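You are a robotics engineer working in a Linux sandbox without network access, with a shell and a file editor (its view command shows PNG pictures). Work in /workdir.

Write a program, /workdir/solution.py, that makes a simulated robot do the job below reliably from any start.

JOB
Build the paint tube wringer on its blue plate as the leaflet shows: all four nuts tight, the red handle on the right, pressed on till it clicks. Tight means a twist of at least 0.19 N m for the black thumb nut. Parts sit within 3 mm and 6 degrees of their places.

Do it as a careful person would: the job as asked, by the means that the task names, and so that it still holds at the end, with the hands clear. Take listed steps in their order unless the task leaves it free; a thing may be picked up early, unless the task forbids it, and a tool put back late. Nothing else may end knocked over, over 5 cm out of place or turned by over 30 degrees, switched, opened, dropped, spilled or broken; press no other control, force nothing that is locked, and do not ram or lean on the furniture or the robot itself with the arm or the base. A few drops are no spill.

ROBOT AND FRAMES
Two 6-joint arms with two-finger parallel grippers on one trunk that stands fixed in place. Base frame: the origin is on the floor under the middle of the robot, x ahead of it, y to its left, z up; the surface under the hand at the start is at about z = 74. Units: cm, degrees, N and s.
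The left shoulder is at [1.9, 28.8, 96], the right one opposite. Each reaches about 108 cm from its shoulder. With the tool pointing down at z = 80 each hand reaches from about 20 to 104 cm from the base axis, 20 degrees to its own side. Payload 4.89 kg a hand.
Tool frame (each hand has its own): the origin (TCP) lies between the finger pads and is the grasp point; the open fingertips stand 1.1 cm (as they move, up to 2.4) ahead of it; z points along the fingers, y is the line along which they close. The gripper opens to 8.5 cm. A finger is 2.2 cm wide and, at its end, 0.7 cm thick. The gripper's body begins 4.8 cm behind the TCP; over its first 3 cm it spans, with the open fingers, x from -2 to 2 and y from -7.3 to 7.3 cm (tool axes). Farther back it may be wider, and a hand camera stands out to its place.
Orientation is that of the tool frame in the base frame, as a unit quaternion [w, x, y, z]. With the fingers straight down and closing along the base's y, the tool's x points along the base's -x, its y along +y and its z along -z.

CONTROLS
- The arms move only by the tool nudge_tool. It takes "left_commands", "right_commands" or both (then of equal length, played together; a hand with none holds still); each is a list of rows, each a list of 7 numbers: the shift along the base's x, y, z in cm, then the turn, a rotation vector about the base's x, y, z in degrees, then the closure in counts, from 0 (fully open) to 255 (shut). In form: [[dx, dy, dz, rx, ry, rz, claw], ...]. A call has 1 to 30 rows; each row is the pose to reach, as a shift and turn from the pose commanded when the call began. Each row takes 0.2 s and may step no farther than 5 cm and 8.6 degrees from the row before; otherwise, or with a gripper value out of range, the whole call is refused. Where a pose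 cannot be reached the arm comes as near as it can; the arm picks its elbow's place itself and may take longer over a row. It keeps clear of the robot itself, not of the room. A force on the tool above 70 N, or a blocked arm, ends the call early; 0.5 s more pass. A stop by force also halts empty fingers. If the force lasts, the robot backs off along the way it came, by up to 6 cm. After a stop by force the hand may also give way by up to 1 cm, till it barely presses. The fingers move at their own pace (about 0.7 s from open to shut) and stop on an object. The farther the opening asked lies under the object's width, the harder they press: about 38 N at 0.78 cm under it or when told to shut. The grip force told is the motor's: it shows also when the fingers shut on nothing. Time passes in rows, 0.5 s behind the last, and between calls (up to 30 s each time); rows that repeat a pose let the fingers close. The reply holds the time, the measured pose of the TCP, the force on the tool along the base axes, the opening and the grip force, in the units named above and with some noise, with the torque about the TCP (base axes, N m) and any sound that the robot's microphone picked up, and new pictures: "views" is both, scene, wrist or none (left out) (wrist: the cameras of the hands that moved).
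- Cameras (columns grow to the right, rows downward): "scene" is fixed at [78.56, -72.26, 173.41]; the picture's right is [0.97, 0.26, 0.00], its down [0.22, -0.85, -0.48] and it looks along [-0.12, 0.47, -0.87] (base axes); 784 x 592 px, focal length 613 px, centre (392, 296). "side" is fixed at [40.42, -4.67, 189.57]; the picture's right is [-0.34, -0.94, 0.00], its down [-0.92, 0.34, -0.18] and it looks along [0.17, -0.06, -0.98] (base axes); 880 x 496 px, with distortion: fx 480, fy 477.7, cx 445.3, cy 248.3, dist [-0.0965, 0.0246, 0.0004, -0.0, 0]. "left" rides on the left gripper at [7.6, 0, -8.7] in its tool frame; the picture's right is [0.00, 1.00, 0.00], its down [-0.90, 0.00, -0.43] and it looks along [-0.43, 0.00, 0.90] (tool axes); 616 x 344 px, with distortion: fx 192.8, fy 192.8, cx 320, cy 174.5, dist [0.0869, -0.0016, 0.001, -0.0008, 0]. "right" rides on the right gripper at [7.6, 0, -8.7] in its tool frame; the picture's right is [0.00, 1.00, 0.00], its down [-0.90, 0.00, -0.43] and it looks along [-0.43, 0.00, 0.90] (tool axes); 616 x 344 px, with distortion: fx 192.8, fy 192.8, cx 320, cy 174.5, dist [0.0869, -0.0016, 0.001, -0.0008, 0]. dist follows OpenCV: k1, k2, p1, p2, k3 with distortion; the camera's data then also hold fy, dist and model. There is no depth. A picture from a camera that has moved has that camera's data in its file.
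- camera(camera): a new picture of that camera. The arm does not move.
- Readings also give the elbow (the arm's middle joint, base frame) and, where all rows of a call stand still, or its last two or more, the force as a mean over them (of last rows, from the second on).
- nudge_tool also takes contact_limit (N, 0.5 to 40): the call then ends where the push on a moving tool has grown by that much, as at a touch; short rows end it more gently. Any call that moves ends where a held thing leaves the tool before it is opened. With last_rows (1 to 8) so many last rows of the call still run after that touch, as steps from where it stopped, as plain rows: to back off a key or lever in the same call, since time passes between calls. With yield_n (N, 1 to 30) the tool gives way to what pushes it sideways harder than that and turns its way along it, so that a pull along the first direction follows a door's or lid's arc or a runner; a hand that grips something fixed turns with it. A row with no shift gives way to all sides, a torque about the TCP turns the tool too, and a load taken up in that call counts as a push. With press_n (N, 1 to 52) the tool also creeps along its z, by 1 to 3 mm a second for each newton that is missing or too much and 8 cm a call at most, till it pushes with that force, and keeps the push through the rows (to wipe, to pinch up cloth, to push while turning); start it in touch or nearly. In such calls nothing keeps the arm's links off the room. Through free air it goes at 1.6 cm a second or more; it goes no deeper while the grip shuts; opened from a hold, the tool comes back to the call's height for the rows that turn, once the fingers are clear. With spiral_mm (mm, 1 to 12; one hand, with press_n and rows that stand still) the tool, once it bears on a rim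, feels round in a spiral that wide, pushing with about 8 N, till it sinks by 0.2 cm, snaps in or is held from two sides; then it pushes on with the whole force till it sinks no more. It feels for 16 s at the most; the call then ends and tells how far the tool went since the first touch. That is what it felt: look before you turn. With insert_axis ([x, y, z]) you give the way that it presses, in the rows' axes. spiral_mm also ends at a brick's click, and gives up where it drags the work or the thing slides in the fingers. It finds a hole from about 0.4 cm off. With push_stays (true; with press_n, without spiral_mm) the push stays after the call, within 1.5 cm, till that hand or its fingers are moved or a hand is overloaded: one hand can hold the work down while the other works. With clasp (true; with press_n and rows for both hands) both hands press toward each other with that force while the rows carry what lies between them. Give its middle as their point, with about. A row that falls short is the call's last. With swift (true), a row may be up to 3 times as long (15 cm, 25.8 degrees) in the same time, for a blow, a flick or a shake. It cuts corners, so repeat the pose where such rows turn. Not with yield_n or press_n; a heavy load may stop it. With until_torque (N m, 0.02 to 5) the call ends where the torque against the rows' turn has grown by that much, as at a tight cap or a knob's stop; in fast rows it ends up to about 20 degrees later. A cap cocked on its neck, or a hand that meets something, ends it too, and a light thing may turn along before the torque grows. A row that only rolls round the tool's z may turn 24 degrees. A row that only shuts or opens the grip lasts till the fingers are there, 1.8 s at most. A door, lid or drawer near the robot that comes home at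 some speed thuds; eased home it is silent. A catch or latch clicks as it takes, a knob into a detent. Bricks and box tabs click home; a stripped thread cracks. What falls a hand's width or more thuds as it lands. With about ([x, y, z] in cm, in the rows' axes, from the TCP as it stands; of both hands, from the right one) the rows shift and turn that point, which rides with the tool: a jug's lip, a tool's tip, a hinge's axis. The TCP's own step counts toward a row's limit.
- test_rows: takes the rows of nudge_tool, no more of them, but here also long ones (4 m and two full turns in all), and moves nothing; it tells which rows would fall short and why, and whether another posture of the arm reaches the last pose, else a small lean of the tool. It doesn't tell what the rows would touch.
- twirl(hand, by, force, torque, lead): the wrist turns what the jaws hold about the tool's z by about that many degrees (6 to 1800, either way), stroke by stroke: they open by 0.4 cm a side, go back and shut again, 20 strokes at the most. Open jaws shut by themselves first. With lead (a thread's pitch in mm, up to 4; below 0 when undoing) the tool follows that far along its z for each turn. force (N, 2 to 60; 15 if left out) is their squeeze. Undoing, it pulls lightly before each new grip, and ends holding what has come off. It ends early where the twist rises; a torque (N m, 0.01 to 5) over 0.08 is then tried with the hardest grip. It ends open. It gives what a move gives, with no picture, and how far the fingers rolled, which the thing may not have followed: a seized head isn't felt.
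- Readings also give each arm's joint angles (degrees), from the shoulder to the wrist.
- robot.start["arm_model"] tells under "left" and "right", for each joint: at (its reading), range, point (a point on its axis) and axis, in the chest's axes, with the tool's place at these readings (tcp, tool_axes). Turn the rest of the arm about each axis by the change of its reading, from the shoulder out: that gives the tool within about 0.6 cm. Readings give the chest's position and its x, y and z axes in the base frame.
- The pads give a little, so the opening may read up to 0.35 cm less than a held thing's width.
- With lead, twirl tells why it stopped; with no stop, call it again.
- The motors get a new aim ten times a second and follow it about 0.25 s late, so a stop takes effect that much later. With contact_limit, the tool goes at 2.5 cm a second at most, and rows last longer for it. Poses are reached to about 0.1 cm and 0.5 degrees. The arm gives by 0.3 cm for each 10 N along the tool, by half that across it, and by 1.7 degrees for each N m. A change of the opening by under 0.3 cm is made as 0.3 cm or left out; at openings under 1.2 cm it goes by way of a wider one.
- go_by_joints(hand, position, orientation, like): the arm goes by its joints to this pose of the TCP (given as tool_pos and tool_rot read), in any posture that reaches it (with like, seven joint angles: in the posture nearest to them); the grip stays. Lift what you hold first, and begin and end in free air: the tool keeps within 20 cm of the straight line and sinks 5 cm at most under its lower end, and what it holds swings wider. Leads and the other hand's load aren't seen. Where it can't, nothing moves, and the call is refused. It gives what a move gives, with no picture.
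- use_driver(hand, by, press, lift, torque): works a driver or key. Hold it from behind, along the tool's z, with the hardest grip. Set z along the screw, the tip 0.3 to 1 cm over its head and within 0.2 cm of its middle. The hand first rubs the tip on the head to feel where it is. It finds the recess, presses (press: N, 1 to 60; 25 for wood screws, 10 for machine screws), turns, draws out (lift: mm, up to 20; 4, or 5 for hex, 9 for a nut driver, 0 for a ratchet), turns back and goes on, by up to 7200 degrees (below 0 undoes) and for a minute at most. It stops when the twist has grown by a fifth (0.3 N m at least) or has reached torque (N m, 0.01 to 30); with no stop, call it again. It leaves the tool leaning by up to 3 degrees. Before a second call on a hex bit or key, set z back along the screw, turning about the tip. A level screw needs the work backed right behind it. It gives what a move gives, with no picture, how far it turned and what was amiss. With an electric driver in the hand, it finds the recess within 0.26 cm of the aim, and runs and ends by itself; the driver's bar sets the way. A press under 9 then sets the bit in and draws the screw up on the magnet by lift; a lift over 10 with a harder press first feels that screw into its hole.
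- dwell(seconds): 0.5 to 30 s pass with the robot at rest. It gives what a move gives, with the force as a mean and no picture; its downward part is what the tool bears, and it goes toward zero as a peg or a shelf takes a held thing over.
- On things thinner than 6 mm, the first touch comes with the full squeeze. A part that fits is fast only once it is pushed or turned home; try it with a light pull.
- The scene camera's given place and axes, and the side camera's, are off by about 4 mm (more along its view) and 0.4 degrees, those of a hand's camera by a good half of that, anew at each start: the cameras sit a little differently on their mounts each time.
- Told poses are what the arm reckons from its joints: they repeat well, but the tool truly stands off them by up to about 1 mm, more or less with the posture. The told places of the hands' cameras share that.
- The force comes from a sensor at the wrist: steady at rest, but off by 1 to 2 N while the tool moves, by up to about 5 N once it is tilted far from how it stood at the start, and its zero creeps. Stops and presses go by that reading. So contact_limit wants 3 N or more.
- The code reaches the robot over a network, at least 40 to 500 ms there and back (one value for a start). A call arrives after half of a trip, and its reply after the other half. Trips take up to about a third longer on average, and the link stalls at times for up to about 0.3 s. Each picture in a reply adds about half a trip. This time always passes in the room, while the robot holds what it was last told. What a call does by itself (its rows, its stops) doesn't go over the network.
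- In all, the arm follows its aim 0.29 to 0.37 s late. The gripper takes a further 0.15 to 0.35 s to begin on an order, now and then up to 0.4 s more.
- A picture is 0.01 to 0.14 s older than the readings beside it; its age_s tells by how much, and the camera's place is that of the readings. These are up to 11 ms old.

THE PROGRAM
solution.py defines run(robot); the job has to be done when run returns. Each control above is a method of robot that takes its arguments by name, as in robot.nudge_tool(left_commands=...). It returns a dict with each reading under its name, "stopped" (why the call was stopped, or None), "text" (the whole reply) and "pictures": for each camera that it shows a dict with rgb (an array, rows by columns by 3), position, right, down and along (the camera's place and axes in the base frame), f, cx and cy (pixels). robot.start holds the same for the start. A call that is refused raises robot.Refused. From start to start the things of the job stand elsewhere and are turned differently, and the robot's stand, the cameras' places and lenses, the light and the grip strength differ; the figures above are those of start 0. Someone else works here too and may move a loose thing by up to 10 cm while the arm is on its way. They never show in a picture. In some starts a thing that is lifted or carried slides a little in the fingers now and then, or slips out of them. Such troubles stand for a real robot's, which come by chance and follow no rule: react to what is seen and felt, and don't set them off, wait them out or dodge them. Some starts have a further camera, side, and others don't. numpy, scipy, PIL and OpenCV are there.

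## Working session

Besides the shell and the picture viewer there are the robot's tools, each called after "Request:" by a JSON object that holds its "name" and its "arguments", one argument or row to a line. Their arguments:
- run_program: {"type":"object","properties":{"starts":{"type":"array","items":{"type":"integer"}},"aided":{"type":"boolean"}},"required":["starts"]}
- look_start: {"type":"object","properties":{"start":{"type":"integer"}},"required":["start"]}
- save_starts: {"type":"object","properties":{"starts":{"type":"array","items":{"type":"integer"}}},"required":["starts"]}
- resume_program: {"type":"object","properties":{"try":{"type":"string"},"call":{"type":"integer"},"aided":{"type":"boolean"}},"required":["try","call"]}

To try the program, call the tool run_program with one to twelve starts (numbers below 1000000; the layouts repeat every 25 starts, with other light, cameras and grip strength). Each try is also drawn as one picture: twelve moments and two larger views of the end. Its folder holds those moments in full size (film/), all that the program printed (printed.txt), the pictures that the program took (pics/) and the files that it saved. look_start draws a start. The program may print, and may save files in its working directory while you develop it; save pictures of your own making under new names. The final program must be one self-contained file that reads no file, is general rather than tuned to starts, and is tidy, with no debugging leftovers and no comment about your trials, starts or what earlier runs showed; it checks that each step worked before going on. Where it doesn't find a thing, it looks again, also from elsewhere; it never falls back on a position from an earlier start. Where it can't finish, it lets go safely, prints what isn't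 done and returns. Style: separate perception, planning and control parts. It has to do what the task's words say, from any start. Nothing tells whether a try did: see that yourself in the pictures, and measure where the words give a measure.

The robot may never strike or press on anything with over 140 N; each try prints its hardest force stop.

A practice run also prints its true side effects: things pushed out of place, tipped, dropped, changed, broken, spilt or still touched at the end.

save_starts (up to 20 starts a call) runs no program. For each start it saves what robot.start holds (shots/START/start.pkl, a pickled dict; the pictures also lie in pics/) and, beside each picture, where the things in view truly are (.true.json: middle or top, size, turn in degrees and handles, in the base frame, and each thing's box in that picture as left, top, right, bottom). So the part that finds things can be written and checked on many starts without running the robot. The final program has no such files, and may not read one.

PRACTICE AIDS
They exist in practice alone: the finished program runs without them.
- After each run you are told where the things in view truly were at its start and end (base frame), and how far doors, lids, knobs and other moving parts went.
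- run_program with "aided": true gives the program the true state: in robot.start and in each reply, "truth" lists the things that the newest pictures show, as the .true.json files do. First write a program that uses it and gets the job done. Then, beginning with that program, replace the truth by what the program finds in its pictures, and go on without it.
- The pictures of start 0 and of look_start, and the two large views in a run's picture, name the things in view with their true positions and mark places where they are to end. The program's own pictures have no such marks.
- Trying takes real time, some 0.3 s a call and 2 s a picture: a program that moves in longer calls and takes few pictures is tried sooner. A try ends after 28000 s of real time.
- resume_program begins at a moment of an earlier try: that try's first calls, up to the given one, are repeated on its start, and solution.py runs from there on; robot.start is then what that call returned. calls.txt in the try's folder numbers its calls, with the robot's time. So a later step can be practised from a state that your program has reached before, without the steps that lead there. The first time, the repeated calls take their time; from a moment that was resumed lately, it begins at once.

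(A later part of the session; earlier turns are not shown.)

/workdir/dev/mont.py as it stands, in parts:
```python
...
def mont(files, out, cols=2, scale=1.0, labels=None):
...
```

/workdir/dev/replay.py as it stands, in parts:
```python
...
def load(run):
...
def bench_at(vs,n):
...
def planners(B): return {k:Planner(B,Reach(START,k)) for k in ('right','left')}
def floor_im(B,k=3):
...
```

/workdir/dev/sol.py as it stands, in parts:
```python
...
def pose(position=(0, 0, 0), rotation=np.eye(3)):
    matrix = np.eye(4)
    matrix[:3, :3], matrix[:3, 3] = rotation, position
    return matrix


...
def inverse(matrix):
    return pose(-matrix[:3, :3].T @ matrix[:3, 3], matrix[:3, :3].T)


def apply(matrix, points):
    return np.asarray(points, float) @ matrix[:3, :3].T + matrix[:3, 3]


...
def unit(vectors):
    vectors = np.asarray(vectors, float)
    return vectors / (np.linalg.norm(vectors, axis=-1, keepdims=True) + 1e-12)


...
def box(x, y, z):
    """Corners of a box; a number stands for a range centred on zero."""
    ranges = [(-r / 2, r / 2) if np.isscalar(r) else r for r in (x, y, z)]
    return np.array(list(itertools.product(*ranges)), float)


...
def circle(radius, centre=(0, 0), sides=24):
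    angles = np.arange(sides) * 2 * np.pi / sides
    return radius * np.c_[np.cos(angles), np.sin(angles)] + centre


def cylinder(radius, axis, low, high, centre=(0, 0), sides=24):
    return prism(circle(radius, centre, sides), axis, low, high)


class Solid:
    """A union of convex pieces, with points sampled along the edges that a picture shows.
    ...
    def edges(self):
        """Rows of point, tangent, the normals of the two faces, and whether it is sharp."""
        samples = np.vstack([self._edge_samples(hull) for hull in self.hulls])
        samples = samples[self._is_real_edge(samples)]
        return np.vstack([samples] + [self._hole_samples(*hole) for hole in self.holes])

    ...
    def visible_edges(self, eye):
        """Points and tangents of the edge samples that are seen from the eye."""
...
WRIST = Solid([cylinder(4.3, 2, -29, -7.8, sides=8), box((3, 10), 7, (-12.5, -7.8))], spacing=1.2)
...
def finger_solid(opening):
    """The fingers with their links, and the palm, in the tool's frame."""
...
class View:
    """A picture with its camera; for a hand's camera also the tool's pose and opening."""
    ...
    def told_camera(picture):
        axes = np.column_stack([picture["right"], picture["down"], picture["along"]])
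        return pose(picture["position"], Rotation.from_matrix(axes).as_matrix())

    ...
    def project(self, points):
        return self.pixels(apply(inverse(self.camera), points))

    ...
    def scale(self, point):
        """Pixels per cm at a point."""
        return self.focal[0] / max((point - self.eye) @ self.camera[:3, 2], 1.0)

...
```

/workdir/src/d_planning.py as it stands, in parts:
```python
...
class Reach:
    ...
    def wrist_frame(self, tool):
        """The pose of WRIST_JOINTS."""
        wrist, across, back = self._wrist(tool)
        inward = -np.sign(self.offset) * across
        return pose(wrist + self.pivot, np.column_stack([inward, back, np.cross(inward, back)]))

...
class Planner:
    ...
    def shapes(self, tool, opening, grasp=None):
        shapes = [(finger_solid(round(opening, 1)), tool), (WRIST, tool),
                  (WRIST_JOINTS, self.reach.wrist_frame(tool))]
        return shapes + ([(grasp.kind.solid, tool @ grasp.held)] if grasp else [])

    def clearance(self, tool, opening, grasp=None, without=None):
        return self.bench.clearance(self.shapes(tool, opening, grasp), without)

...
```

```bash
cd /workdir && cat dev/tools.py dev/mont.py; grep -n "TROUBLE" runs/009_start57/trace.txt | head -20; cat runs/009_start57/printed.txt
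```

```text
import sys,pickle,json,glob,os,time
sys.path.insert(0,'/workdir/dev')
from sol import *
import sol
from mont import mont
np.set_printoptions(precision=3,suppress=True,linewidth=170)
def draw(v,items,k=4,crop=None,pad=12,gamma=.75,size=None,covers=()):
    us=[seen_edges(v,S,inverse(v.camera)@T,covers)[1] for S,T in items]
    u=np.vstack(us) if us else np.zeros((0,2))
    if crop is None:
        a=np.vstack([v.project(apply(T,S.corners)) for S,T in items]).clip(0,v.size-1)
        crop=[*np.maximum(a.min(0)-pad,0).astype(int),*(a.max(0)+pad).astype(int)]
    im=(255*(v.rgb[crop[1]:crop[3],crop[0]:crop[2],::-1]/255.)**gamma).astype(np.uint8)
    if size: k=size/max(im.shape)
    im=cv2.resize(im,None,fx=k,fy=k,interpolation=cv2.INTER_CUBIC)
    for p in u: cv2.circle(im,tuple(np.round(((p-crop[:2]+.5)*k-.5)*16).astype(int)),12,(255,0,255),-1,cv2.LINE_AA,4)
    return im
def p6(T): return np.r_[T[:3,3],turn_vector(T[:3,:3])].round(2)
SETS=[25,28,30,32,40,44,26,29,35,47,48,38]
def survey(s):
    log,th=pickle.load(open(f'/workdir/runs/007_start{s}/log.pkl','rb'))
    vs=[]
    for tag,side,pic,p,w in log:
        v=View.from_hand(pic,p,CAMERA_MOUNT,w); v.tag,v.side=tag,side; vs.append(v)
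    return vs,th
def bgr(v): return v.rgb[...,::-1].copy()
NAMES={CHEEK:'wringer cheek',BRONZE:'bronze',SPACER:'black spacer',WHITE:'white',SILVER:'silver',GOLD:'gold',BAR:'red bridge',NUT:'black thumb',HANDLE:'red wind'}
def kind_of(t): return [k for k,n in NAMES.items() if t['name'].startswith(n)][0]
def true_poses(th):
    out=[]
    gold=[t for t in th if 'gold' in t['name']]
    for t in th:
        k=kind_of(t); T=pose(t['centre'],turn((t['yaw']+90)*Z))
        if k in (SILVER,GOLD):
            T=pose(t['centre'],turn((gold[0]['yaw']-140)*Z))@pose((0,.85*(k is GOLD),0))
        out.append((k,T,t))
    return out
def ortho(v,T,w,l,z,res=.04,grid=True,gamma=.7):
    xs=np.arange(-w/2,w/2,res); ys=np.arange(-l/2,l/2,res)
    P=np.stack(np.broadcast_arrays(xs[None,:],-ys[:,None],z),-1)
    im=sample(v.rgb,v.project(apply(T,P)),cv2.INTER_CUBIC)[...,::-1]
    im=(255*(im/255.)**gamma).astype(np.uint8).copy()
    if grid:
        for x in range(-int(w/2),int(w/2)+1):
            for y in range(-int(l/2),int(l/2)+1): cv2.circle(im,(int((x+w/2)/res),int((l/2-y)/res)),2 if x%5 or y%5 else 3,(255,0,0) if x%5 or y%5 else (0,0,255),-1)
    return im
import sys, cv2, numpy as np
def mont(files, out, cols=2, scale=1.0, labels=None):
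    ims=[cv2.imread(f) if isinstance(f,str) else f for f in files]
    ims=[cv2.resize(i,None,fx=scale,fy=scale,interpolation=cv2.INTER_CUBIC if scale>1 else cv2.INTER_AREA) for i in ims]
    h=max(i.shape[0] for i in ims); w=max(i.shape[1] for i in ims)
    rows=(len(ims)+cols-1)//cols
    M=np.zeros((rows*h,cols*w,3),np.uint8)
    for k,i in enumerate(ims):
        M[k//cols*h:k//cols*h+i.shape[0],k%cols*w:k%cols*w+i.shape[1]]=i
        l = labels[k] if labels else (files[k][-28:] if isinstance(files[k],str) else '')
        cv2.putText(M,l,(k%cols*w+4,k//cols*h+14),0,0.45,(0,0,255),1)
    cv2.imwrite(out,M)
if __name__=='__main__':
    mont(sys.argv[4:],sys.argv[1],int(sys.argv[2]),float(sys.argv[3]))
440:   ! TROUBLE the red bar has slipped out of the fingers
584:   ! TROUBLE it does not tighten
617:   ! TROUBLE it did not go down into its seat
657:   ! TROUBLE it did not go down into its seat
696:   ! TROUBLE it did not go down into its seat
736:   ! TROUBLE it did not go down into its seat
776:   ! TROUBLE it did not go down into its seat
813:   ! TROUBLE it did not go down into its seat
853:   ! TROUBLE it did not go down into its seat
862:   ! TROUBLE the thumb nut could not be fitted
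red bar: the red bar has slipped out of the fingers
thumb nut: it does not tighten
thumb nut: it did not go down into its seat
thumb nut: it did not go down into its seat
thumb nut: it did not go down into its seat
thumb nut: it did not go down into its seat
thumb nut: it did not go down into its seat
thumb nut: it did not go down into its seat
thumb nut: it did not go down into its seat
Stopped: the thumb nut could not be fitted. Not done: thumb nut, thumb nut, thumb nut, red handle
calls 654 time 1636.3 cpu 125
```

```bash
cd /workdir && sed -n 520,590p runs/009_start57/trace.txt | cut -c1-330
```

```text
   = grasp_for_seat [Grasp([  0.     0.     2.27   0.   180.     0.  ] w2.4 o3.1 seat1), [ 65.04 -47.33  77.82  68.93 166.28  -0.  ]] cpu0.1
#390 784s r fetch>pick_up>grip [ 65.09 -47.36  83.45] yaw-6 ln0 F [-1.   1.2 -0.1] w 3.13 
#391 786s r fetch>pick_up>go>move [ 65.01 -47.34  81.76] yaw-45 ln0 F [-0.1  0.5  0.1] w 3.13 
#392 787s r fetch>pick_up>look [ 65.02 -47.34  81.75] yaw-45 ln0 F [-0.2  0.9  0. ] w 3.13 
   = seen_again thumb nut [ 65.03 -47.32  75.55  -0.    -0.    -2.09] tilt0 sc0.75 ev0 TRUE-[-0.03 -0.08 -0.15] tilt 0 cpu0.0
#393 788s r fetch>pick_up>settle>move [ 65.07 -47.26  81.03] yaw-45 ln0 F [-0.5  0.7  0.1] w 3.13 
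#394 790s r fetch>pick_up>settle>move [ 65.03 -47.35  81.05] yaw-45 ln0 F [-1.1  0.5 -0.2] w 3.13 
#395 791s r fetch>pick_up>settle>move [ 65.03 -47.36  81.06] yaw-45 ln0 F [-1.1  0.6 -0.5] w 3.13 
#396 792s r fetch>pick_up>settle>move [ 64.94 -47.31  80.95] yaw-45 ln0 F [-0.2  0.5 -0.2] w 3.13 
#397 794s r fetch>pick_up>feel [ 65.09 -47.33  77.81] yaw-45 ln0 F [-0.4  0.5 -0.6] w 3.13 
#398 796s r fetch>pick_up>grip [ 65.08 -47.33  77.82] yaw-45 ln0 F [-0.8  0.4  0.1] w 2.35 
#399 796s r fetch>pick_up>look [ 65.08 -47.33  77.82] yaw-45 ln0 F [-0.7  0.6  0.1] w 2.35 
   = in_fingers thumb nut d[-0.03 -0.    0.04] r[ 0.    3.08 -0.  ] hits0.79 TRUE-[ 0.03  0.01 -0.12] tilt 0 cpu0.0
#400 798s r fetch>pick_up>move [ 65.05 -47.35  79.84] yaw-45 ln0 F [-0.4  0.6 -0.6] w 2.35 
   = seat_pose [  81.15  -18.69   85.01   -0.02 -179.91   -0.  ] cpu0.0
#401 802s r seat>lower_into>line_up>go>move [ 81.17 -18.66  87.78] yaw-0 ln0 F [-0.7  0.4 -0.4] w 2.35 
#402 803s r seat>lower_into>line_up>check_grasp>look [ 81.16 -18.65  87.77] yaw-0 ln0 F [-0.8  0.6 -0.5] w 2.35 
   = in_fingers thumb nut d[-0.01  0.    0.01] r[-0.    0.52  0.  ] hits0.83 TRUE-[ 0.05 -0.04 -0.06] tilt 1 cpu0.0
#403 804s r seat>lower_into>line_up>settle>move [ 81.14 -18.61  86.76] yaw0 ln0 F [-0.6  0.8  0.3] w 2.35 
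#404 805s r seat>lower_into>line_up>settle>move [ 81.22 -18.75  86.78] yaw-0 ln0 F [-0.3  0.7 -0.6] w 2.35 
#405 806s r seat>lower_into>line_up>settle>move [ 81.12 -18.71  86.76] yaw-0 ln0 F [-0.2  0.8 -0.3] w 2.35 
#406 808s r seat>lower_into>line_up>settle>move [ 81.12 -18.7   86.76] yaw0 ln0 F [-0.7  0.9 -0.2] w 2.35 
#407 809s r seat>lower_into>feel [ 81.1  -18.66  85.69] yaw-0 ln1 F [-0.5  0.9 -0.5] w 2.31 ['stopped in row 5 (right hand): the force on the tool changed by as much as was asked; the commanded pose now l']
   = lower_into load-seat [-0.06  0.02  0.68] cpu0.1
#408 870s r seat>tighten>twirl [ 81.1  -18.7   85.48] yaw-140 ln1 F [-0.5  0.4 -0.4] w 3.53 ['fingers rolled: 861.0', 'strokes: 7']
#409 932s r seat>tighten>twirl [ 81.04 -18.68  85.25] yaw-140 ln1 F [-0.6  0.8 -0.1] w 3.53 ['fingers rolled: 900.0', 'strokes: 6']
#410 979s r seat>tighten>twirl [ 81.06 -18.69  85.15] yaw23 ln1 F [-0.7  0.3 -0.3] w 3.53 ['fingers rolled: 412.0', 'strokes: 5', 'stopped: the twist at the wrist rose to the torque asked for']
#411 980s r seat>withdraw>move [ 81.07 -18.69  87.12] yaw23 ln1 F [-0.7  0.4 -1. ] w 3.53 
#412 982s r seat>confirm>grip [ 81.07 -18.69  87.14] yaw23 ln1 F [-0.7  0.5 -0.8] w 8.53 
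#413 983s r seat>confirm>look [ 81.07 -18.69  87.14] yaw23 ln1 F [-0.7  0.4 -0.7] w 8.53 
   = confirm [thumb nut [ 81.1  -18.69  82.75  -0.     0.    -0.01] tilt0 sc0.72 ev24 TRUE-[ 0.   -0.01 -0.05] tilt 0] cpu0.0
#414 986s r fetch>find>inspect>look_from>go>move [ 72.15 -55.7   82.72] yaw108 ln0 F [-0.6  0.4 -0.2] w 8.53 
#415 987s r fetch>find>inspect>look_from>look [ 72.16 -55.69  82.73] yaw108 ln0 F [-0.9  0.7 -0.5] w 8.53 
#416 992s r fetch>find>inspect>look_from>go>move [ 72.27 -55.73  82.74] yaw-12 ln0 F [-1.   0.2 -0.4] w 8.53 
#417 992s r fetch>find>inspect>look_from>look [ 72.26 -55.73  82.74] yaw-11 ln0 F [-1.   0.2 -0.5] w 8.53 
   = locate thumb nut [ 72.12 -55.7   74.95  -0.43  20.33  -2.11] tilt20 sc0.83 ev86 TRUE-[ 0.08  0.   -0.15] tilt 16 cpu1.8
   = grasp_for_seat [Grasp([  0.     0.     2.42 180.    -0.     0.  ] w2.4 o3.6 seat1), [  72.97  -55.7    77.22  -20.65 -158.47    3.78]] cpu0.1
#418 996s r fetch>pick_up>grip [ 72.27 -55.72  82.74] yaw-11 ln0 F [-0.8  0.4 -0.3] w 3.67 
#419 998s r fetch>pick_up>go>move [ 74.37 -55.66  81.  ] yaw-15 ln20 F [-0.6 -0.6 -0.7] w 3.67 
#420 999s r fetch>pick_up>look [ 74.37 -55.67  81.  ] yaw-15 ln20 F [-1.  -0.6 -0.6] w 3.67 
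   = seen_again thumb nut [ 72.2  -55.68  74.95  -0.44  20.33  -2.1 ] tilt20 sc0.80 ev0 TRUE-[ 0.   -0.02 -0.15] tilt 16 cpu0.0
#421 1000s r fetch>pick_up>settle>move [ 74.12 -55.67  80.2 ] yaw-15 ln20 F [-0.9 -0.8 -0.6] w 3.63 
#422 1002s r fetch>pick_up>settle>move [ 74.13 -55.67  80.21] yaw-15 ln20 F [-0.6 -0.3 -0.4] w 3.63 
#423 1004s r fetch>pick_up>feel [ 73.05 -55.71  77.25] yaw-15 ln20 F [-0.7 -0.8 -0.7] w 3.63 
#424 1005s r fetch>pick_up>grip [ 73.05 -55.7   77.26] yaw-15 ln20 F [-0.5 -1.  -0.2] w 2.48 
#425 1006s r fetch>pick_up>look [ 73.05 -55.7   77.26] yaw-15 ln20 F [-0.6 -1.  -0.1] w 2.48 
   = in_fingers thumb nut d[0.05 0.   0.  ] r[-0.    0.17 -0.  ] hits0.81 TRUE-[ 0.05 -0.01 -0.18] tilt 17 cpu0.0
#426 1008s r fetch>pick_up>move [ 73.05 -55.68  79.22] yaw-15 ln20 F [-0.8 -0.6 -0.7] w 2.48 
   = seat_pose [  81.11  -29.29   85.2    -0.02 -179.89   -0.  ] cpu0.0
#427 1012s r seat>lower_into>line_up>go>move [ 81.14 -29.32  88.01] yaw-0 ln0 F [-0.3  0.3 -0.3] w 2.48 
#428 1013s r seat>lower_into>line_up>check_grasp>look [ 81.14 -29.32  88.01] yaw-0 ln0 F [-0.6  0.4 -0.1] w 2.48 
   = in_fingers thumb nut d[-0.03  0.    0.04] r[-0.    0.08  0.  ] hits0.81 TRUE-[-0.01  0.01 -0.11] tilt 4 cpu0.0
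#429 1014s r seat>lower_into>line_up>settle>move [ 81.12 -29.3   86.93] yaw-0 ln0 F [-1.1  0.4 -0.4] w 2.48 
#430 1015s r seat>lower_into>line_up>settle>move [ 81.12 -29.29  86.93] yaw0 ln0 F [-0.4  0.7  0. ] w 2.48 
#431 1016s r seat>lower_into>line_up>settle>move [ 81.13 -29.3   86.93] yaw-0 ln0 F [-0.4  0.8 -0.2] w 2.48 
#432 1017s r seat>lower_into>line_up>settle>move [ 81.01 -29.29  86.94] yaw-0 ln0 F [-0.4  1.  -0.2] w 2.48 
#433 1019s r seat>lower_into>feel [ 81.11 -29.29  85.95] yaw-0 ln0 F [-1.  -0.1  0.7] w 2.48 ['stopped in row 5 (right hand): the force on the tool changed by as much as was asked; the commanded pose now l']
   = lower_into load-seat [-0.    0.    0.75] cpu0.1
#434 1091s r seat>tighten>twirl [ 81.1  -29.25  85.78] yaw-150 ln1 F [-0.5  0.4 -0.7] w 3.63 ['fingers rolled: 1050.0', 'strokes: 7']
#435 1154s r seat>tighten>twirl [ 81.07 -29.35  85.67] yaw-95 ln1 F [-0.6  0.4 -0.3] w 3.72 ['fingers rolled: 387.0', 'strokes: 5']
#436 1174s r seat>tighten>twirl [ 81.01 -29.18  85.96] yaw25 ln1 F [-0.6  0.8 -0.4] w 0.0 ['fingers rolled: 60.0', 'strokes: 1', 'stopped: the grip shut on nothing']
#437 1176s r seat>tighten>twirl [ 81.01 -29.18  85.96] yaw25 ln1 F [-0.6  0.6 -0.1] w 0.0 ['fingers rolled: 0.0', 'strokes: 0', 'stopped: the jaws are shut, and hold nothing']
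#438 1178s r seat>tighten>twirl [ 81.01 -29.19  85.96] yaw25 ln1 F [-1.   0.5 -0.1] w 0.0 ['fingers rolled: 0.0', 'strokes: 0', 'stopped: the jaws are shut, and hold nothing']
#439 1180s r seat>tighten>twirl [ 81.01 -29.19  85.96] yaw25 ln1 F [-0.7  0.6 -0.4] w 0.0 ['fingers rolled: 0.0', 'strokes: 0', 'stopped: the jaws are shut, and hold nothing']
   ! TROUBLE it does not tighten
#440 1182s r recover>withdraw>move [ 80.99 -29.18  87.42] yaw25 ln1 F [-0.7  0.3 -1. ] w 0.0 
#441 1185s r fetch>find>inspect>look_from>go>move [ 59.36 -52.01  82.7 ] yaw109 ln0 F [-0.7  0.7 -0.1] w 0.0 
#442 1187s r fetch>find>inspect>look_from>grip [ 59.36 -52.    82.71] yaw109 ln0 F [-0.9  0.6  0. ] w 8.53 
#443 1188s r fetch>find>inspect>look_from>look [ 59.36 -52.    82.71] yaw109 ln0 F [-0.4  0.6  0.1] w 8.53 
#444 1192s r fetch>find>inspect>look_from>go>move [ 59.5  -52.    82.72] yaw-10 ln0 F [-1.   0.8 -0.6] w 8.53 
#445 1193s r fetch>find>inspect>look_from>look [ 59.5  -52.    82.71] yaw-10 ln0 F [-0.8  0.7 -0.3] w 8.53 
```

```bash
cd /workdir && ls runs/009_start58; cat runs/009_start58/printed.txt; sed -n '/= take_stock/,/^#/p' runs/009_start58/trace.txt | cut -c1-200; grep -n "TROUBLE\|= locate thumb\|= search\|= grasp_to\|= grasp_for_seat None\|= set_down" runs/009_start58/trace.txt | cut -c1-220 | head -60
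```

```text
calls.txt
film
film.png
pics
printed.txt
solution.py
trace.txt
views.pkl
black spacer: the black spacer has slipped out of the fingers
thumb nut: the thumb nut lies where the fingers cannot take it
thumb nut: it did not go down into its seat
thumb nut: it did not go down into its seat
thumb nut: it did not go down into its seat
thumb nut: it did not go down into its seat
thumb nut: it did not go down into its seat
thumb nut: it did not go down into its seat
Stopped: the thumb nut could not be fitted. Not done: thumb nut, red handle
calls 693 time 2118.0 cpu 243
   = take_stock 
      plate [ 67.48 -19.02  74.01  -0.     0.    -0.02] tilt0 sc0.68 ev818 
      board [ 61.98 -44.47  74.04  -0.    -0.     0.01] tilt0 sc0.71 ev217 
      cradle [ 76.23 -38.26  74.01  -0.     0.    16.87] tilt0 sc1.00 ev0 
      red bar [ 61.97 -36.52  76.13  -0.     0.    -0.12] tilt0 sc0.87 ev356 TRUE-[ 0.03  0.02 -0.03] tilt 0
      red bar [ 61.97 -41.31  76.13  -0.    -0.    -0.16] tilt0 sc0.87 ev326 TRUE-[ 0.03  0.01 -0.03] tilt 0
      thumb nut [ 52.88 -29.94  74.7   -0.    -0.    -4.63] tilt0 sc0.84 ev96 TRUE-[ 0.02  0.04 -0.1 ] tilt 0
      red handle [ 73.66 -51.72  75.72   0.    -0.     9.11] tilt0 sc0.81 ev391 
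      thumb nut [ 60.17 -54.63  75.47   0.    -0.     5.81] tilt0 sc0.79 ev128 TRUE-[ 0.03  0.03 -0.07] tilt 0
      white block [50.01  8.99 74.75 -0.    0.   21.35] tilt0 sc0.77 ev197 TRUE-[-0.01  0.01 -0.05] tilt 0
      thumb nut [ 64.77 -47.01  75.48   0.    -0.    -9.15] tilt0 sc0.77 ev109 TRUE-[ 0.03  0.01 -0.08] tilt 0
      white block [ 74.01  -1.65  74.74  -0.     0.   155.56] tilt0 sc0.77 ev284 TRUE-[-0.01  0.05 -0.04] tilt 0
      black spacer [ 55.54  -7.49  75.28  -0.     0.   160.43] tilt0 sc0.76 ev268 TRUE-[ 0.06 -0.01 -0.08] tilt 0
      black spacer [ 56.31 -15.43  75.31  -0.     0.    51.59] tilt0 sc0.76 ev350 TRUE-[-0.01  0.03 -0.11] tilt 0
      bronze block [58.59  0.22 74.8   0.    0.   78.18] tilt0 sc0.75 ev369 TRUE-[ 0.01 -0.02 -0.1 ] tilt 0
      silver roller [ 73.59 -39.09  76.68  -0.     0.    16.87] tilt0 sc0.75 ev206 TRUE-[-0.09 -0.01  0.02] tilt 90
      bronze block [ 50.54  -6.67  74.8   -0.     0.   157.72] tilt0 sc0.71 ev229 TRUE-[-0.04  0.07 -0.1 ] tilt 0
      cheek [ 79.8  -25.11  77.15  -0.     0.    31.78] tilt0 sc0.69 ev352 TRUE-[ 0.    0.01 -0.05] tilt 0
      cheek [79.25  7.4  77.15 -0.   -0.   81.56] tilt0 sc0.66 ev338 TRUE-[-0.05 -0.1  -0.05] tilt 0
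      gold roller [ 78.87 -37.44  76.63  -0.     0.    17.26] tilt0 sc0.64 ev138 TRUE-[ 0.23 -0.76  0.07] tilt 90
      thumb nut [75.87 40.44 74.63  0.   -0.   -0.17] tilt0 sc0.69 ev26 TRUE-[-22.97 -70.34  -0.03] tilt 0 cpu29.8
#33 99s r fetch>find>inspect>look_from>go>move [ 79.78 -25.07  85.1 ] yaw133 ln0 F [-0.8  0.6  0.7] w 0.0 
254:   ! TROUBLE the black spacer has slipped out of the fingers
263:   = search 
315:   = search 
537:   = locate thumb nut [ 52.92 -29.95  74.71  -0.     0.    -0.75] tilt0 sc0.84 ev82 TRUE-[-0.02  0.05 -0.11] tilt 0 cpu2.0
573:   = locate thumb nut [ 64.76 -47.05  75.54  -0.    -0.    -2.69] tilt0 sc0.79 ev77 TRUE-[ 0.04  0.05 -0.14] tilt 0 cpu1.8
610:   = locate thumb nut [ 60.16 -54.63  75.53   0.    -0.     9.46] tilt0 sc0.81 ev81 TRUE-[ 0.04  0.03 -0.13] tilt 0 cpu1.9
647:   = locate thumb nut [ 75.82  40.3   75.45   6.86 156.66  -7.36] tilt156 sc0.67 ev44 TRUE-[ -4.72 -54.     7.25] tilt 0 cpu3.8
648:   = grasp_for_seat None cpu0.1
649:   = set_down_pose None cpu9.2
650:   = set_down_pose None cpu8.3
651:   = set_down_pose None cpu8.3
652:   = set_down_pose None cpu8.3
653:   = set_down_pose None cpu7.9
654:   = set_down_pose None cpu10.1
655:   = set_down_pose None cpu8.9
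656:   = set_down_pose None cpu8.1
657:   = set_down_pose None cpu8.2
658:   = set_down_pose None cpu8.3
659:   = set_down_pose None cpu7.8
660:   = set_down_pose None cpu10.0
661:   = set_down_pose None cpu0.0
662:   = set_down_pose None cpu0.0
663:   = set_down_pose None cpu0.0
664:   = set_down_pose None cpu0.0
665:   = set_down_pose None cpu0.0
666:   = set_down_pose None cpu0.0
667:   = grasp_to_shift None cpu104.6
668:   = grasp_to_shift None cpu0.9
669:   ! TROUBLE the thumb nut lies where the fingers cannot take it
675:   = locate thumb nut [75.86 40.32 75.06  0.   -0.    2.2 ] tilt0 sc0.68 ev36 TRUE-[ -4.76 -54.02   7.64] tilt 0 cpu1.9
676:   = grasp_for_seat None cpu0.1
677:   = set_down_pose [  69.     -3.     76.78   46.59 -173.87   -0.  ] cpu0.0
678:   = grasp_to_shift [Grasp([  0.     0.     2.12   0.   180.     0.  ] w2.4 o3.6 seat0), [ 75.86  40.32  77.19 -23.49 178.46   0.  ]] cpu0.2
692:   = set_down_pose [  69.07   -3.     76.7    -0.   -180.     -0.  ] cpu0.0
704:   = locate thumb nut [68.97 -3.13 75.05 -0.   -0.    4.4 ] tilt0 sc0.72 ev45 TRUE-[  2.13 -10.57   7.65] tilt 0 cpu2.0
729:   ! TROUBLE it did not go down into its seat
731:   = set_down_pose [ 55.03 -21.    76.77   0.   179.99  -0.  ] cpu0.0
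743:   = locate thumb nut [ 55.01 -20.97  75.07   0.     0.    26.67] tilt0 sc0.70 ev39 TRUE-[10.89  7.27  7.63] tilt 0 cpu2.0
769:   ! TROUBLE it did not go down into its seat
771:   = set_down_pose [  55.02  -21.     76.82   -0.   -179.79   -0.  ] cpu0.0
783:   = locate thumb nut [ 55.   -21.01  75.07  -0.     0.    -2.98] tilt0 sc0.70 ev41 TRUE-[10.9   7.31  7.63] tilt 0 cpu1.9
808:   ! TROUBLE it did not go down into its seat
810:   = set_down_pose [ 55.03 -21.    76.79   0.   179.97   0.  ] cpu0.0
822:   = locate thumb nut [ 55.03 -21.    75.06   0.    -0.     4.05] tilt0 sc0.71 ev42 TRUE-[10.87  7.3   7.64] tilt 0 cpu1.9
848:   ! TROUBLE it did not go down into its seat
850:   = set_down_pose [  55.    -21.     76.74   -0.   -179.79   -0.  ] cpu0.0
862:   = locate thumb nut [ 55.03 -21.02  75.07  -0.    -0.    -0.03] tilt0 sc0.70 ev38 TRUE-[10.87  7.32  7.63] tilt 0 cpu1.9
888:   ! TROUBLE it did not go down into its seat
890:   = set_down_pose [ 55.02 -21.    76.77   0.   179.89   0.  ] cpu0.0
902:   = locate thumb nut [ 55.06 -21.01  75.07  -0.     0.    25.97] tilt0 sc0.69 ev37 TRUE-[10.84  7.31  7.63] tilt 0 cpu1.9
925:   ! TROUBLE it did not go down into its seat
927:   = set_down_pose [ 55.   -21.    76.76   0.   180.     0.  ] cpu0.0
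934:   ! TROUBLE the thumb nut could not be fitted
```

```bash
cd /workdir && cat runs/009_start60/printed.txt; n=$(grep -n "TROUBLE" runs/009_start60/trace.txt | head -1 | cut -d: -f1); sed -n "$((n-6)),$((n+48))p" runs/009_start60/trace.txt | cut -c1-260
```

```text
black spacer: the black spacer has slipped out of the fingers
black spacer: the fingers met something on their way to the black spacer
black spacer: the fingers met something on their way to the black spacer
black spacer: the fingers met something on their way to the black spacer
black spacer: the fingers met something on their way to the black spacer
black spacer: the fingers met something on their way to the black spacer
black spacer: the fingers met something on their way to the black spacer
Stopped: the black spacer could not be fitted. Not done: black spacer, gold roller, white block, white block, red bar, red bar, thumb nut, thumb nut, thumb nut, thumb nut, red handle
calls 374 time 860.1 cpu 122
#279 637s r fetch>pick_up>grip [73.02  7.03 77.79] yaw-0 ln0 F [-0.1 -0.2  0.5] w 2.39 
#280 638s r fetch>pick_up>look [73.02  7.03 77.79] yaw-0 ln0 F [-0.2 -0.1  0.7] w 2.39 
   = in_fingers black spacer d[-0.03  0.01  0.04] r[ 0.02 -1.34  0.03] hits0.78 TRUE-[-0.02 -0.04  0.01] tilt 0 cpu0.0
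#281 640s r fetch>pick_up>move [73.01  7.01 79.73] yaw-0 ln0 F [ 0.  -0.2 -0.2] w 2.39 
   = seat_pose [ 73.54 -14.26  80.85  -0.04 180.     0.  ] cpu0.0
#282 641s r seat>lower_into>line_up>go>move [73.04  5.65 90.1 ] yaw-0 ln0 F [0.1 0.  0.4] w 0.0 ['stopped in row 5 (right hand): the held thing left the tool; the commanded pose is now the measured one']
   ! TROUBLE the black spacer has slipped out of the fingers
#283 643s r recover>withdraw>move [73.01  5.64 91.65] yaw-0 ln0 F [-0.3 -0.2 -0.2] w 0.0 
#284 646s r fetch>find>look_around>look_from>go>move [73.01  5.63 89.02] yaw-74 ln0 F [-0.2 -0.2  0.7] w 0.0 
#285 648s r fetch>find>look_around>look_from>grip [73.01  5.63 88.98] yaw-74 ln0 F [-0.1 -0.5  0.6] w 8.51 
#286 649s r fetch>find>look_around>look_from>look [73.01  5.63 88.98] yaw-74 ln0 F [-0.2 -0.4  0.4] w 8.51 
#287 653s r fetch>find>look_around>look_from>go>move [73.02  5.64 89.12] yaw35 ln0 F [-0.4  0.   0.2] w 8.51 
#288 654s r fetch>find>look_around>look_from>look [73.02  5.64 89.11] yaw35 ln0 F [-0.4  0.   0.3] w 8.51 
#289 659s r fetch>find>look_around>look_from>go>move [73.07  5.67 88.97] yaw145 ln0 F [-0.4 -0.3  0.2] w 8.51 
#290 660s r fetch>find>look_around>look_from>look [73.07  5.67 88.98] yaw145 ln0 F [-0.4 -0.4  0.2] w 8.51 
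   = search 
      black spacer [ 75.87  11.14  75.47  65.85 -71.42  65.85] tilt90 sc0.74 ev300 TRUE-[-0.07 -0.04 -0.07] tilt 90 cpu4.2
#291 666s r fetch>find>inspect>look_from>go>move [75.81 11.17 83.48] yaw157 ln0 F [ 0.2 -0.3  0.1] w 8.51 
#292 667s r fetch>find>inspect>look_from>look [75.82 11.18 83.51] yaw157 ln0 F [0.1 0.1 0.2] w 8.51 
#293 672s r fetch>find>inspect>look_from>go>move [75.93 11.13 83.47] yaw37 ln0 F [-0.2 -0.2  0.5] w 8.51 
#294 673s r fetch>find>inspect>look_from>look [75.93 11.13 83.48] yaw37 ln0 F [ 0.  -0.2  0.7] w 8.51 
   = locate black spacer [ 75.83  11.13  75.48  65.68 -71.52  65.68] tilt90 sc0.80 ev258 TRUE-[-0.03 -0.03 -0.08] tilt 90 cpu4.5
   = grasp_for_seat None cpu0.0
   = set_down_pose [ 66.32   8.18  76.65  69.18 119.82 -28.65] cpu0.0
   = grasp_to_shift [Grasp([ -0.     0.     1.92 166.3    0.   -68.88] w2.4 o3.6 seat0), [  75.72    9.77   76.84 -105.67  -97.04  -43.77]] cpu0.1
#295 679s r fetch>pick_up>grip [75.93 11.13 83.48] yaw37 ln0 F [-0.2 -0.3  0.6] w 3.67 
#296 685s r fetch>pick_up>go>move [75.45  7.04 80.15] yaw-94 ln43 F [-0.3  1.3 11.5] w 3.67 
#297 686s r fetch>pick_up>look [75.45  7.04 80.14] yaw-94 ln43 F [ 0.1  1.2 11.3] w 3.67 
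   = seen_again black spacer [ 75.84  11.07  75.48  65.77 -71.46  65.77] tilt90 sc0.77 ev0 TRUE-[-0.04  0.03 -0.08] tilt 90 cpu0.0
#298 687s r fetch>pick_up>settle>move [75.52  7.43 79.63] yaw-95 ln43 F [-0.9  5.  22.4] w 3.67 
#299 688s r fetch>pick_up>settle>move [75.52  7.52 79.6 ] yaw-94 ln43 F [-0.2  7.8 31.7] w 3.67 
#300 690s r fetch>pick_up>settle>move [75.5   7.54 79.61] yaw-94 ln43 F [ 0.  11.9 40.7] w 3.67 
#301 691s r fetch>pick_up>settle>move [75.36  7.67 80.  ] yaw-93 ln45 F [ 1.9 10.8 48.1] w 3.67 
#302 692s r fetch>pick_up>feel [75.54  7.66 79.69] yaw-94 ln44 F [-0.5 -2.   1. ] w 3.67 ['stopped in row 3 (right hand): the force on the tool changed by as much as was asked; the commanded pose now l']
   ! TROUBLE the fingers met something on their way to the black spacer
#303 694s r recover>withdraw>move [75.33  6.75 80.85] yaw-94 ln45 F [-0.9  0.9  1.2] w 3.67 
#304 696s r fetch>find>inspect>look_from>go>move [75.9  11.   83.51] yaw-83 ln0 F [-0.3 -0.3  0.3] w 3.67 
#305 698s r fetch>find>inspect>look_from>grip [75.9  11.   83.53] yaw-83 ln0 F [-0.4 -0.3  0.3] w 8.51 
#306 699s r fetch>find>inspect>look_from>look [75.9  11.   83.53] yaw-83 ln0 F [-0.2 -0.5  0.5] w 8.51 
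#307 704s r fetch>find>inspect>look_from>go>move [75.81 11.14 83.42] yaw37 ln0 F [-0.4  0.   0.4] w 8.51 
#308 705s r fetch>find>inspect>look_from>look [75.81 11.13 83.42] yaw37 ln0 F [-0.6 -0.1  0.4] w 8.51 
   = locate black spacer [ 75.85  11.11  75.41  65.91 -71.38  65.91] tilt90 sc0.82 ev249 TRUE-[-0.05 -0.01 -0.01] tilt 90 cpu4.4
   = grasp_for_seat None cpu0.0
   = set_down_pose [ 66.32   8.18  76.65  69.18 119.82 -28.65] cpu0.0
   = grasp_to_shift [Grasp([  -0.      0.      1.92   -0.   -135.     -0.  ] w2.4 o3.6 seat0), [  75.74    9.76   76.77 -105.37  -97.29  -43.65]] cpu0.1
#309 711s r fetch>pick_up>grip [75.81 11.12 83.42] yaw37 ln0 F [-0.4 -0.1  0.4] w 3.6 
#310 717s r fetch>pick_up>go>move [75.57  7.01 80.13] yaw-94 ln43 F [-1.3  1.7 11.8] w 3.6 
#311 718s r fetch>pick_up>look [75.57  7.   80.12] yaw-94 ln43 F [-0.5  1.4 11.3] w 3.6 
   = seen_again black spacer [ 75.86  11.09  75.41  65.83 -71.43  65.83] tilt90 sc0.78 ev0 TRUE-[-0.06  0.01 -0.01] tilt 90 cpu0.0
#312 720s r fetch>pick_up>settle>move [75.57  7.48 79.62] yaw-94 ln43 F [ 0.2  4.  22.2] w 3.6 
#313 721s r fetch>pick_up>settle>move [75.48  7.49 79.61] yaw-94 ln43 F [ 2.3  7.7 31.7] w 3.6 
#314 722s r fetch>pick_up>settle>move [75.56  7.49 79.54] yaw-94 ln43 F [ 2.2 11.6 42.7] w 3.6 
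#315 723s r fetch>pick_up>settle>move [75.4   7.79 79.89] yaw-94 ln45 F [ 1.5 10.8 48.9] w 3.6 
#316 724s r fetch>pick_up>feel [75.53  7.74 79.51] yaw-94 ln43 F [-0.4 -2.4  1. ] w 3.6 ['stopped in row 3 (right hand): the force on the tool changed by as much as was asked; the commanded pose now l']
   ! TROUBLE the fingers met something on their way to the black spacer
```

```bash
cd /workdir && ls runs/009_start60/film runs/009_start60/pics | head -30; cat > /tmp/t1.py <<'E'
import sys; sys.path.insert(0,'/workdir/dev')
from replay import *
vs=load('009_start60')
v=[v for v in vs if v.n==297][0]
B=bench_at(vs,297); P=planners(B)['right']
print([ (t.kind.name,t.position) for t in B.fixed])
for s in P.shapes(v.tool,3.6): print(B.clearance([s],far=8), apply(s[1],s[0].corners).min(0), apply(s[1],s[0].corners).max(0))
print(v.tool, P.reach.wrist_frame(v.tool))
cv2.imwrite('/tmp/a.png',np.hstack(floor_im(B,2)))
E
OMP_NUM_THREADS=1 python /tmp/t1.py; grep -n "" runs/009_start60/calls.txt | sed -n 296,299p | cut -c1-400
```

```text
runs/009_start60/film:
00_0s.png
01_23s.png
02_60s.png
03_120s.png
04_155s.png
05_192s.png
06_276s.png
07_344s.png
08_425s.png
09_528s.png
10_743s.png
11_860s.png

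runs/009_start60/pics:
000_left.json
000_left.png
000_right.json
000_right.png
000_scene.json
000_scene.png
000_side.json
000_side.png
002_left.json
002_left.png
004_left.json
004_left.png
007_left.json
007_left.png
011_right.json
[('plate', array([72.521, -8.961, 74.037])), ('board', array([ 67.491, -33.758,  74.045])), ('cradle', array([ 84.569, -27.303,  74.037])), ('cheek', array([73.519, -3.661, 77.987])), ('cheek', array([ 73.523, -14.261,  77.987])), ('bronze block', array([73.519, -3.661, 76.387])), ('bronze block', array([ 73.523, -14.261,  76.387])), ('silver roller', array([73.521, -8.961, 77.137])), ('black spacer', array([73.519, -3.661, 78.387]))]
1.1770848849409403 [67.198 -0.756 77.706] [82.683  9.583 88.09 ]
1.3921444296619567 [ 69.404 -15.887  82.871] [ 79.264   9.248 104.2  ]
6.8347444096797965 [ 59.24  -31.455  90.371] [ 80.819  -3.771 103.754]
[[ 0.049  0.997  0.061 75.45 ]
 [ 0.726 -0.077  0.683  7.04 ]
 [ 0.685  0.011 -0.728 80.14 ]
 [ 0.     0.     0.     1.   ]] [[ 0.264 -0.916  0.301 73.981]
 [-0.965 -0.251  0.082 -9.491]
 [-0.    -0.312 -0.95  97.764]
 [ 0.     0.     0.     1.   ]]
296:296 685.0 s nudge_tool
297:297 686.0 s nudge_tool
298:298 687.3 s nudge_tool
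299:299 688.5 s nudge_tool
```

View /workdir/runs/009_start60/film.png

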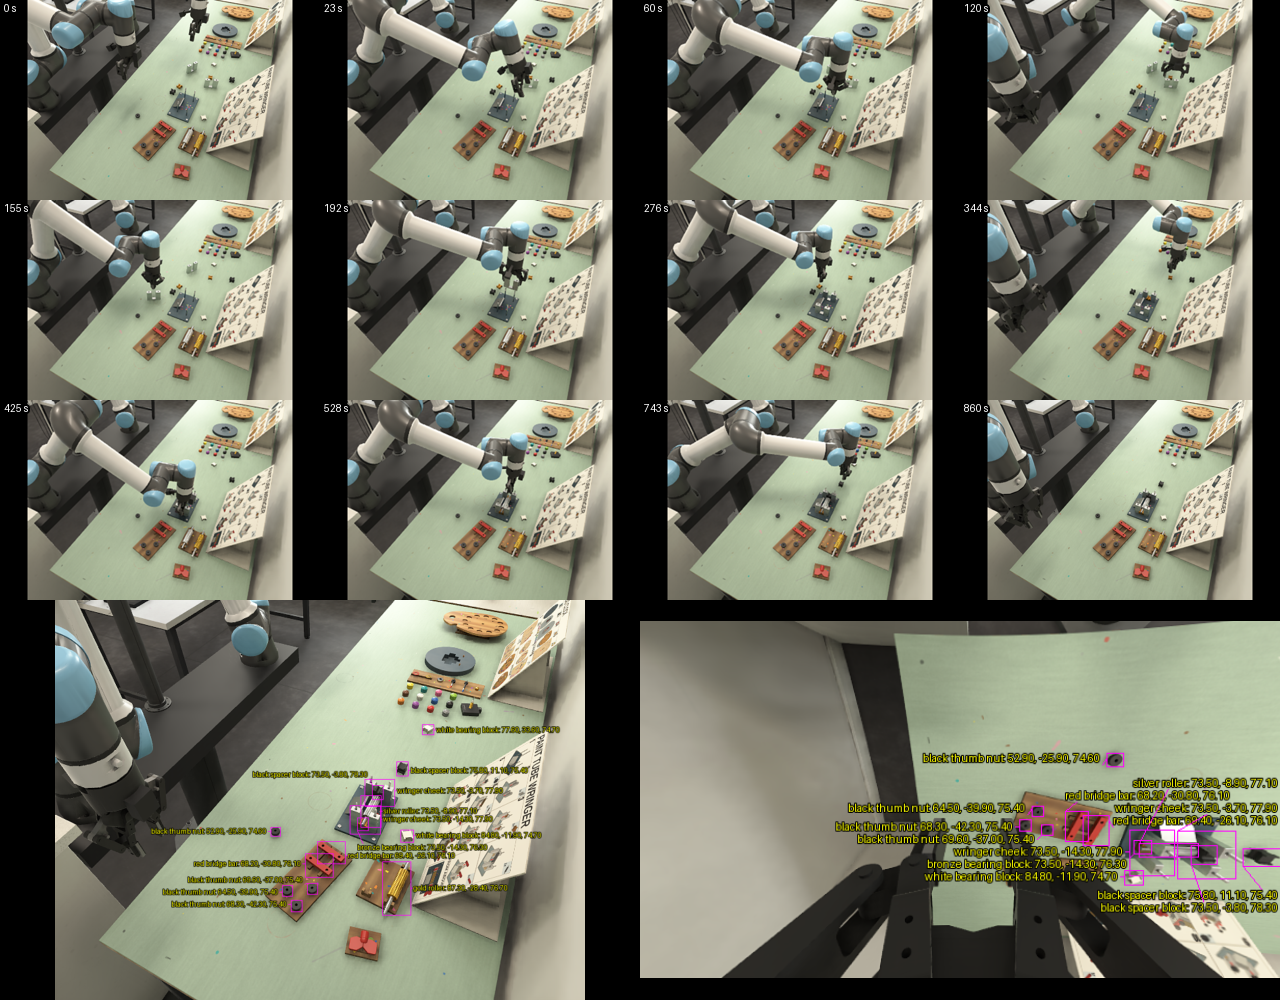

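```bash
cd /workdir && cat > /tmp/t2.py <<'E'
import sys; sys.path.insert(0,'/workdir/dev')
from replay import *
ims=[]
for s in (0,5,9):
    st=pickle.load(open(f'/workdir/shots/{s}/start.pkl','rb'))
    pic=st['pictures']['scene']; v=View(pic,View.told_camera(pic))
    w,*xyz=st['right_tool_rot']; T=pose(st['right_tool_pos'],Rotation.from_quat([*xyz,w]).as_matrix())
    pts=[apply(T,S.edges[:,:3]) for S in (WRIST,finger_solid(8.5))]
    u=v.project(np.vstack(pts)); lo=np.maximum(u.min(0)-20,0).astype(int); hi=(u.max(0)+20).astype(int)
    im=(255*(v.rgb[lo[1]:hi[1],lo[0]:hi[0],::-1]/255.)**.55).astype(np.uint8); k=4
    im=cv2.resize(im,None,fx=k,fy=k,interpolation=cv2.INTER_CUBIC); raw=im.copy()
    for p in u: cv2.circle(im,tuple(((p-lo+.5)*k).astype(int)),1,(255,0,255),-1)
    p=v.project(apply(T,(-5.4,1.5,-10))); cv2.circle(im,tuple(((p-lo+.5)*k).astype(int)),5,(0,255,0),-1)
    ims+=[raw,im]
mont(ims[:4],'/tmp/a.png',4)
E
OMP_NUM_THREADS=1 python /tmp/t2.py
```

```text
(no output)
```

View /tmp/a.png

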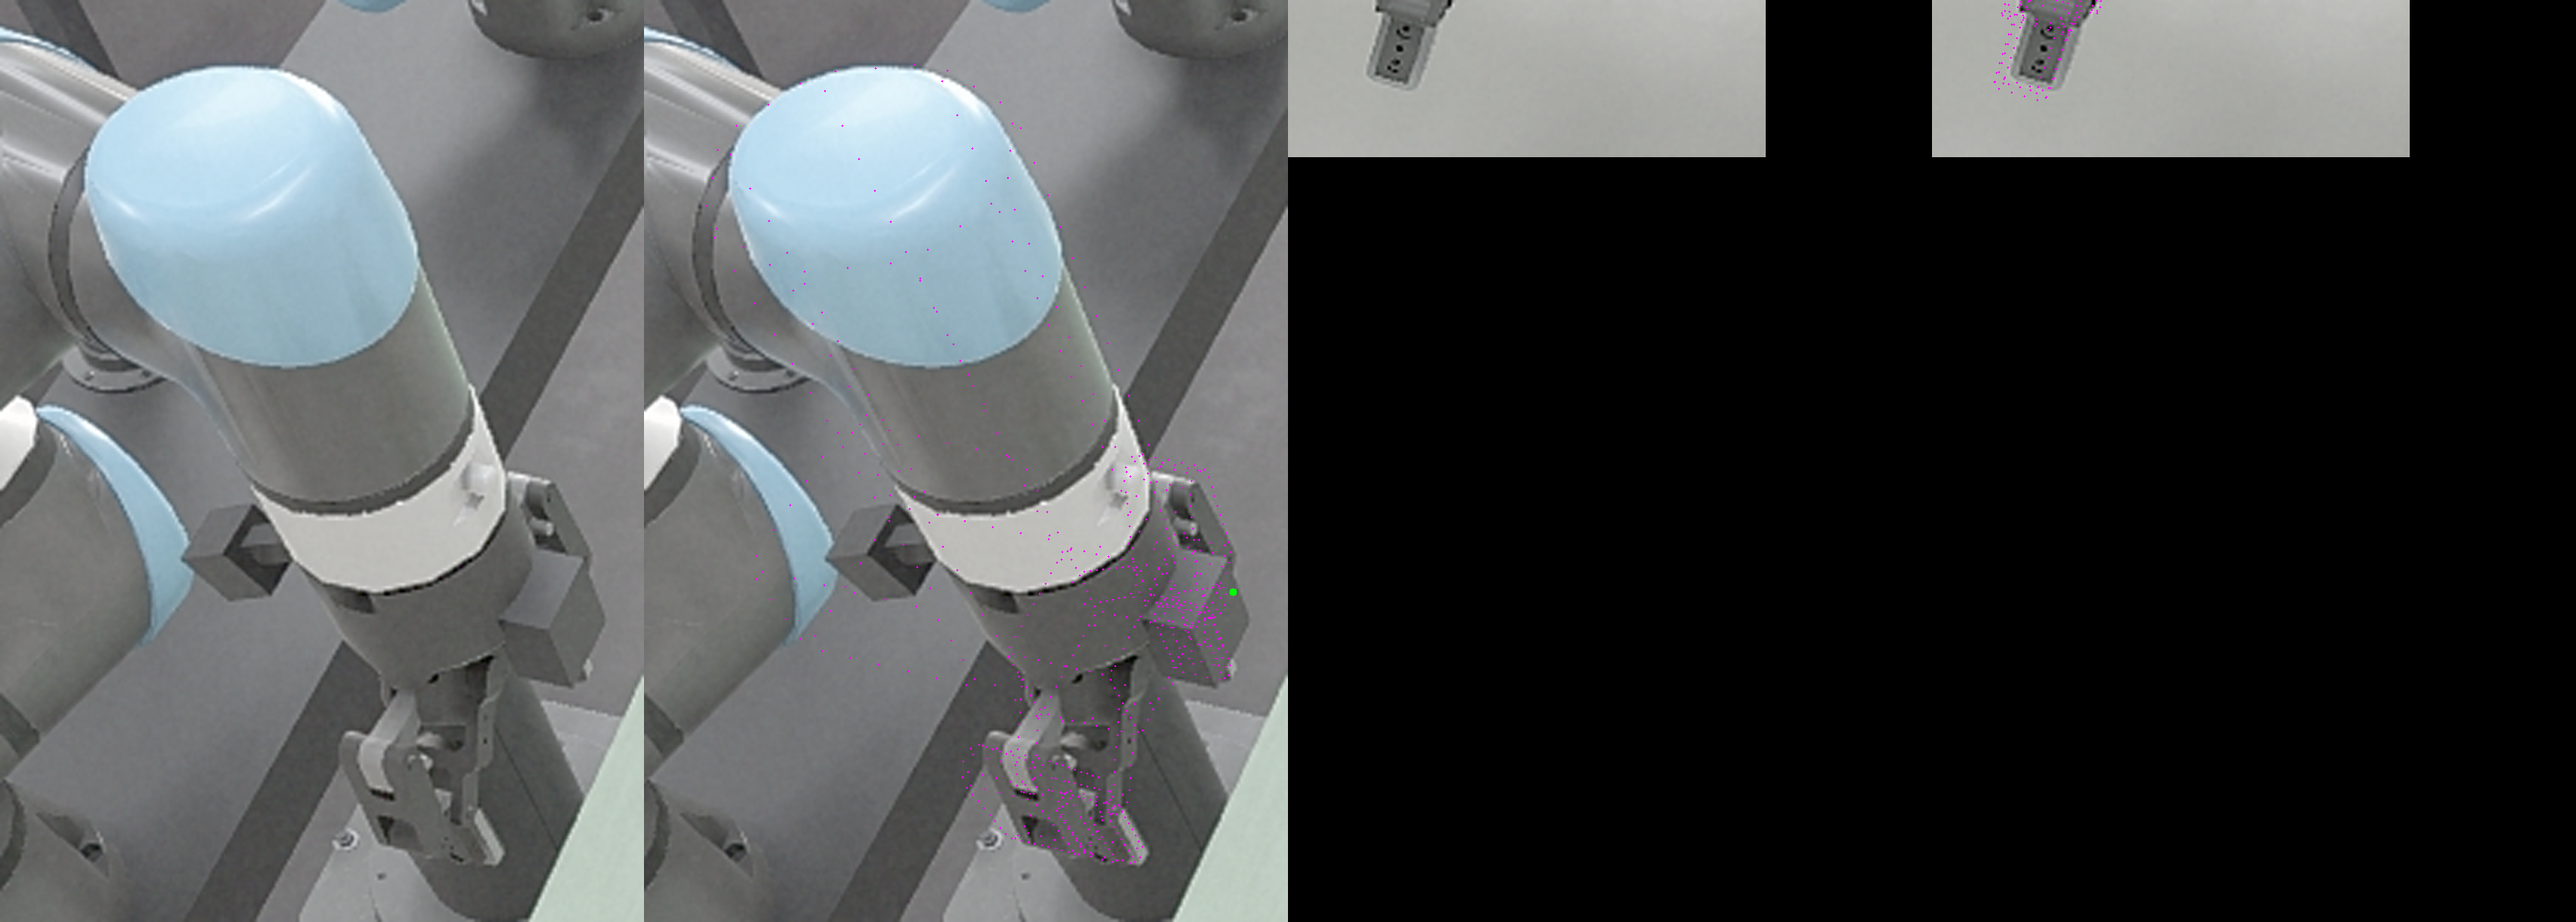

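```bash
cd /workdir && cat > /tmp/t3.py <<'E'
import sys; sys.path.insert(0,'/workdir/dev')
from replay import *
ims=[]
S=Solid([box((-5.4,-3.4),3.2,(-12,-8)), box((6.4,9.2),2.6,(-11.4,-8.4)), cylinder(4.0,2,-29,-8,sides=12)],spacing=.25)
for s in range(25):
    st=pickle.load(open(f'/workdir/shots/{s}/start.pkl','rb'))
    for cam in ('scene','side'):
      if cam not in st['pictures']: continue
      pic=st['pictures'][cam]; v=View(pic,View.told_camera(pic))
      for side in('right','left'):
        w,*xyz=st[side+'_tool_rot']; T=pose(st[side+'_tool_pos'],Rotation.from_quat([*xyz,w]).as_matrix())
        c=apply(T,(0,0,-9)); p=v.project(c); sc=v.scale(c)
        e=unit(apply(inverse(T),v.eye)-(0,0,-9))
        if (p>40).all() and (p<v.size-40).all() and e[2]>-.75:
            lo=np.maximum(p-10*sc,0).astype(int); hi=(p+10*sc).astype(int); k=22/sc
            im=(255*(v.rgb[lo[1]:hi[1],lo[0]:hi[0],::-1]/255.)**.55).astype(np.uint8)
            im=cv2.resize(im,None,fx=k,fy=k,interpolation=cv2.INTER_CUBIC)
            pts,_=S.visible_edges(apply(inverse(T),v.eye))
            for q in v.project(apply(T,pts)): cv2.circle(im,tuple(((q-lo+.5)*k).astype(int)),1,(255,0,255),-1)
            ims.append((e[2],im))
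ims.sort(key=lambda x:-x[0]); print(len(ims))
mont([i for _,i in ims[:6]],'/tmp/a.png',3)
E
OMP_NUM_THREADS=1 python /tmp/t3.py
```

```text
19
```

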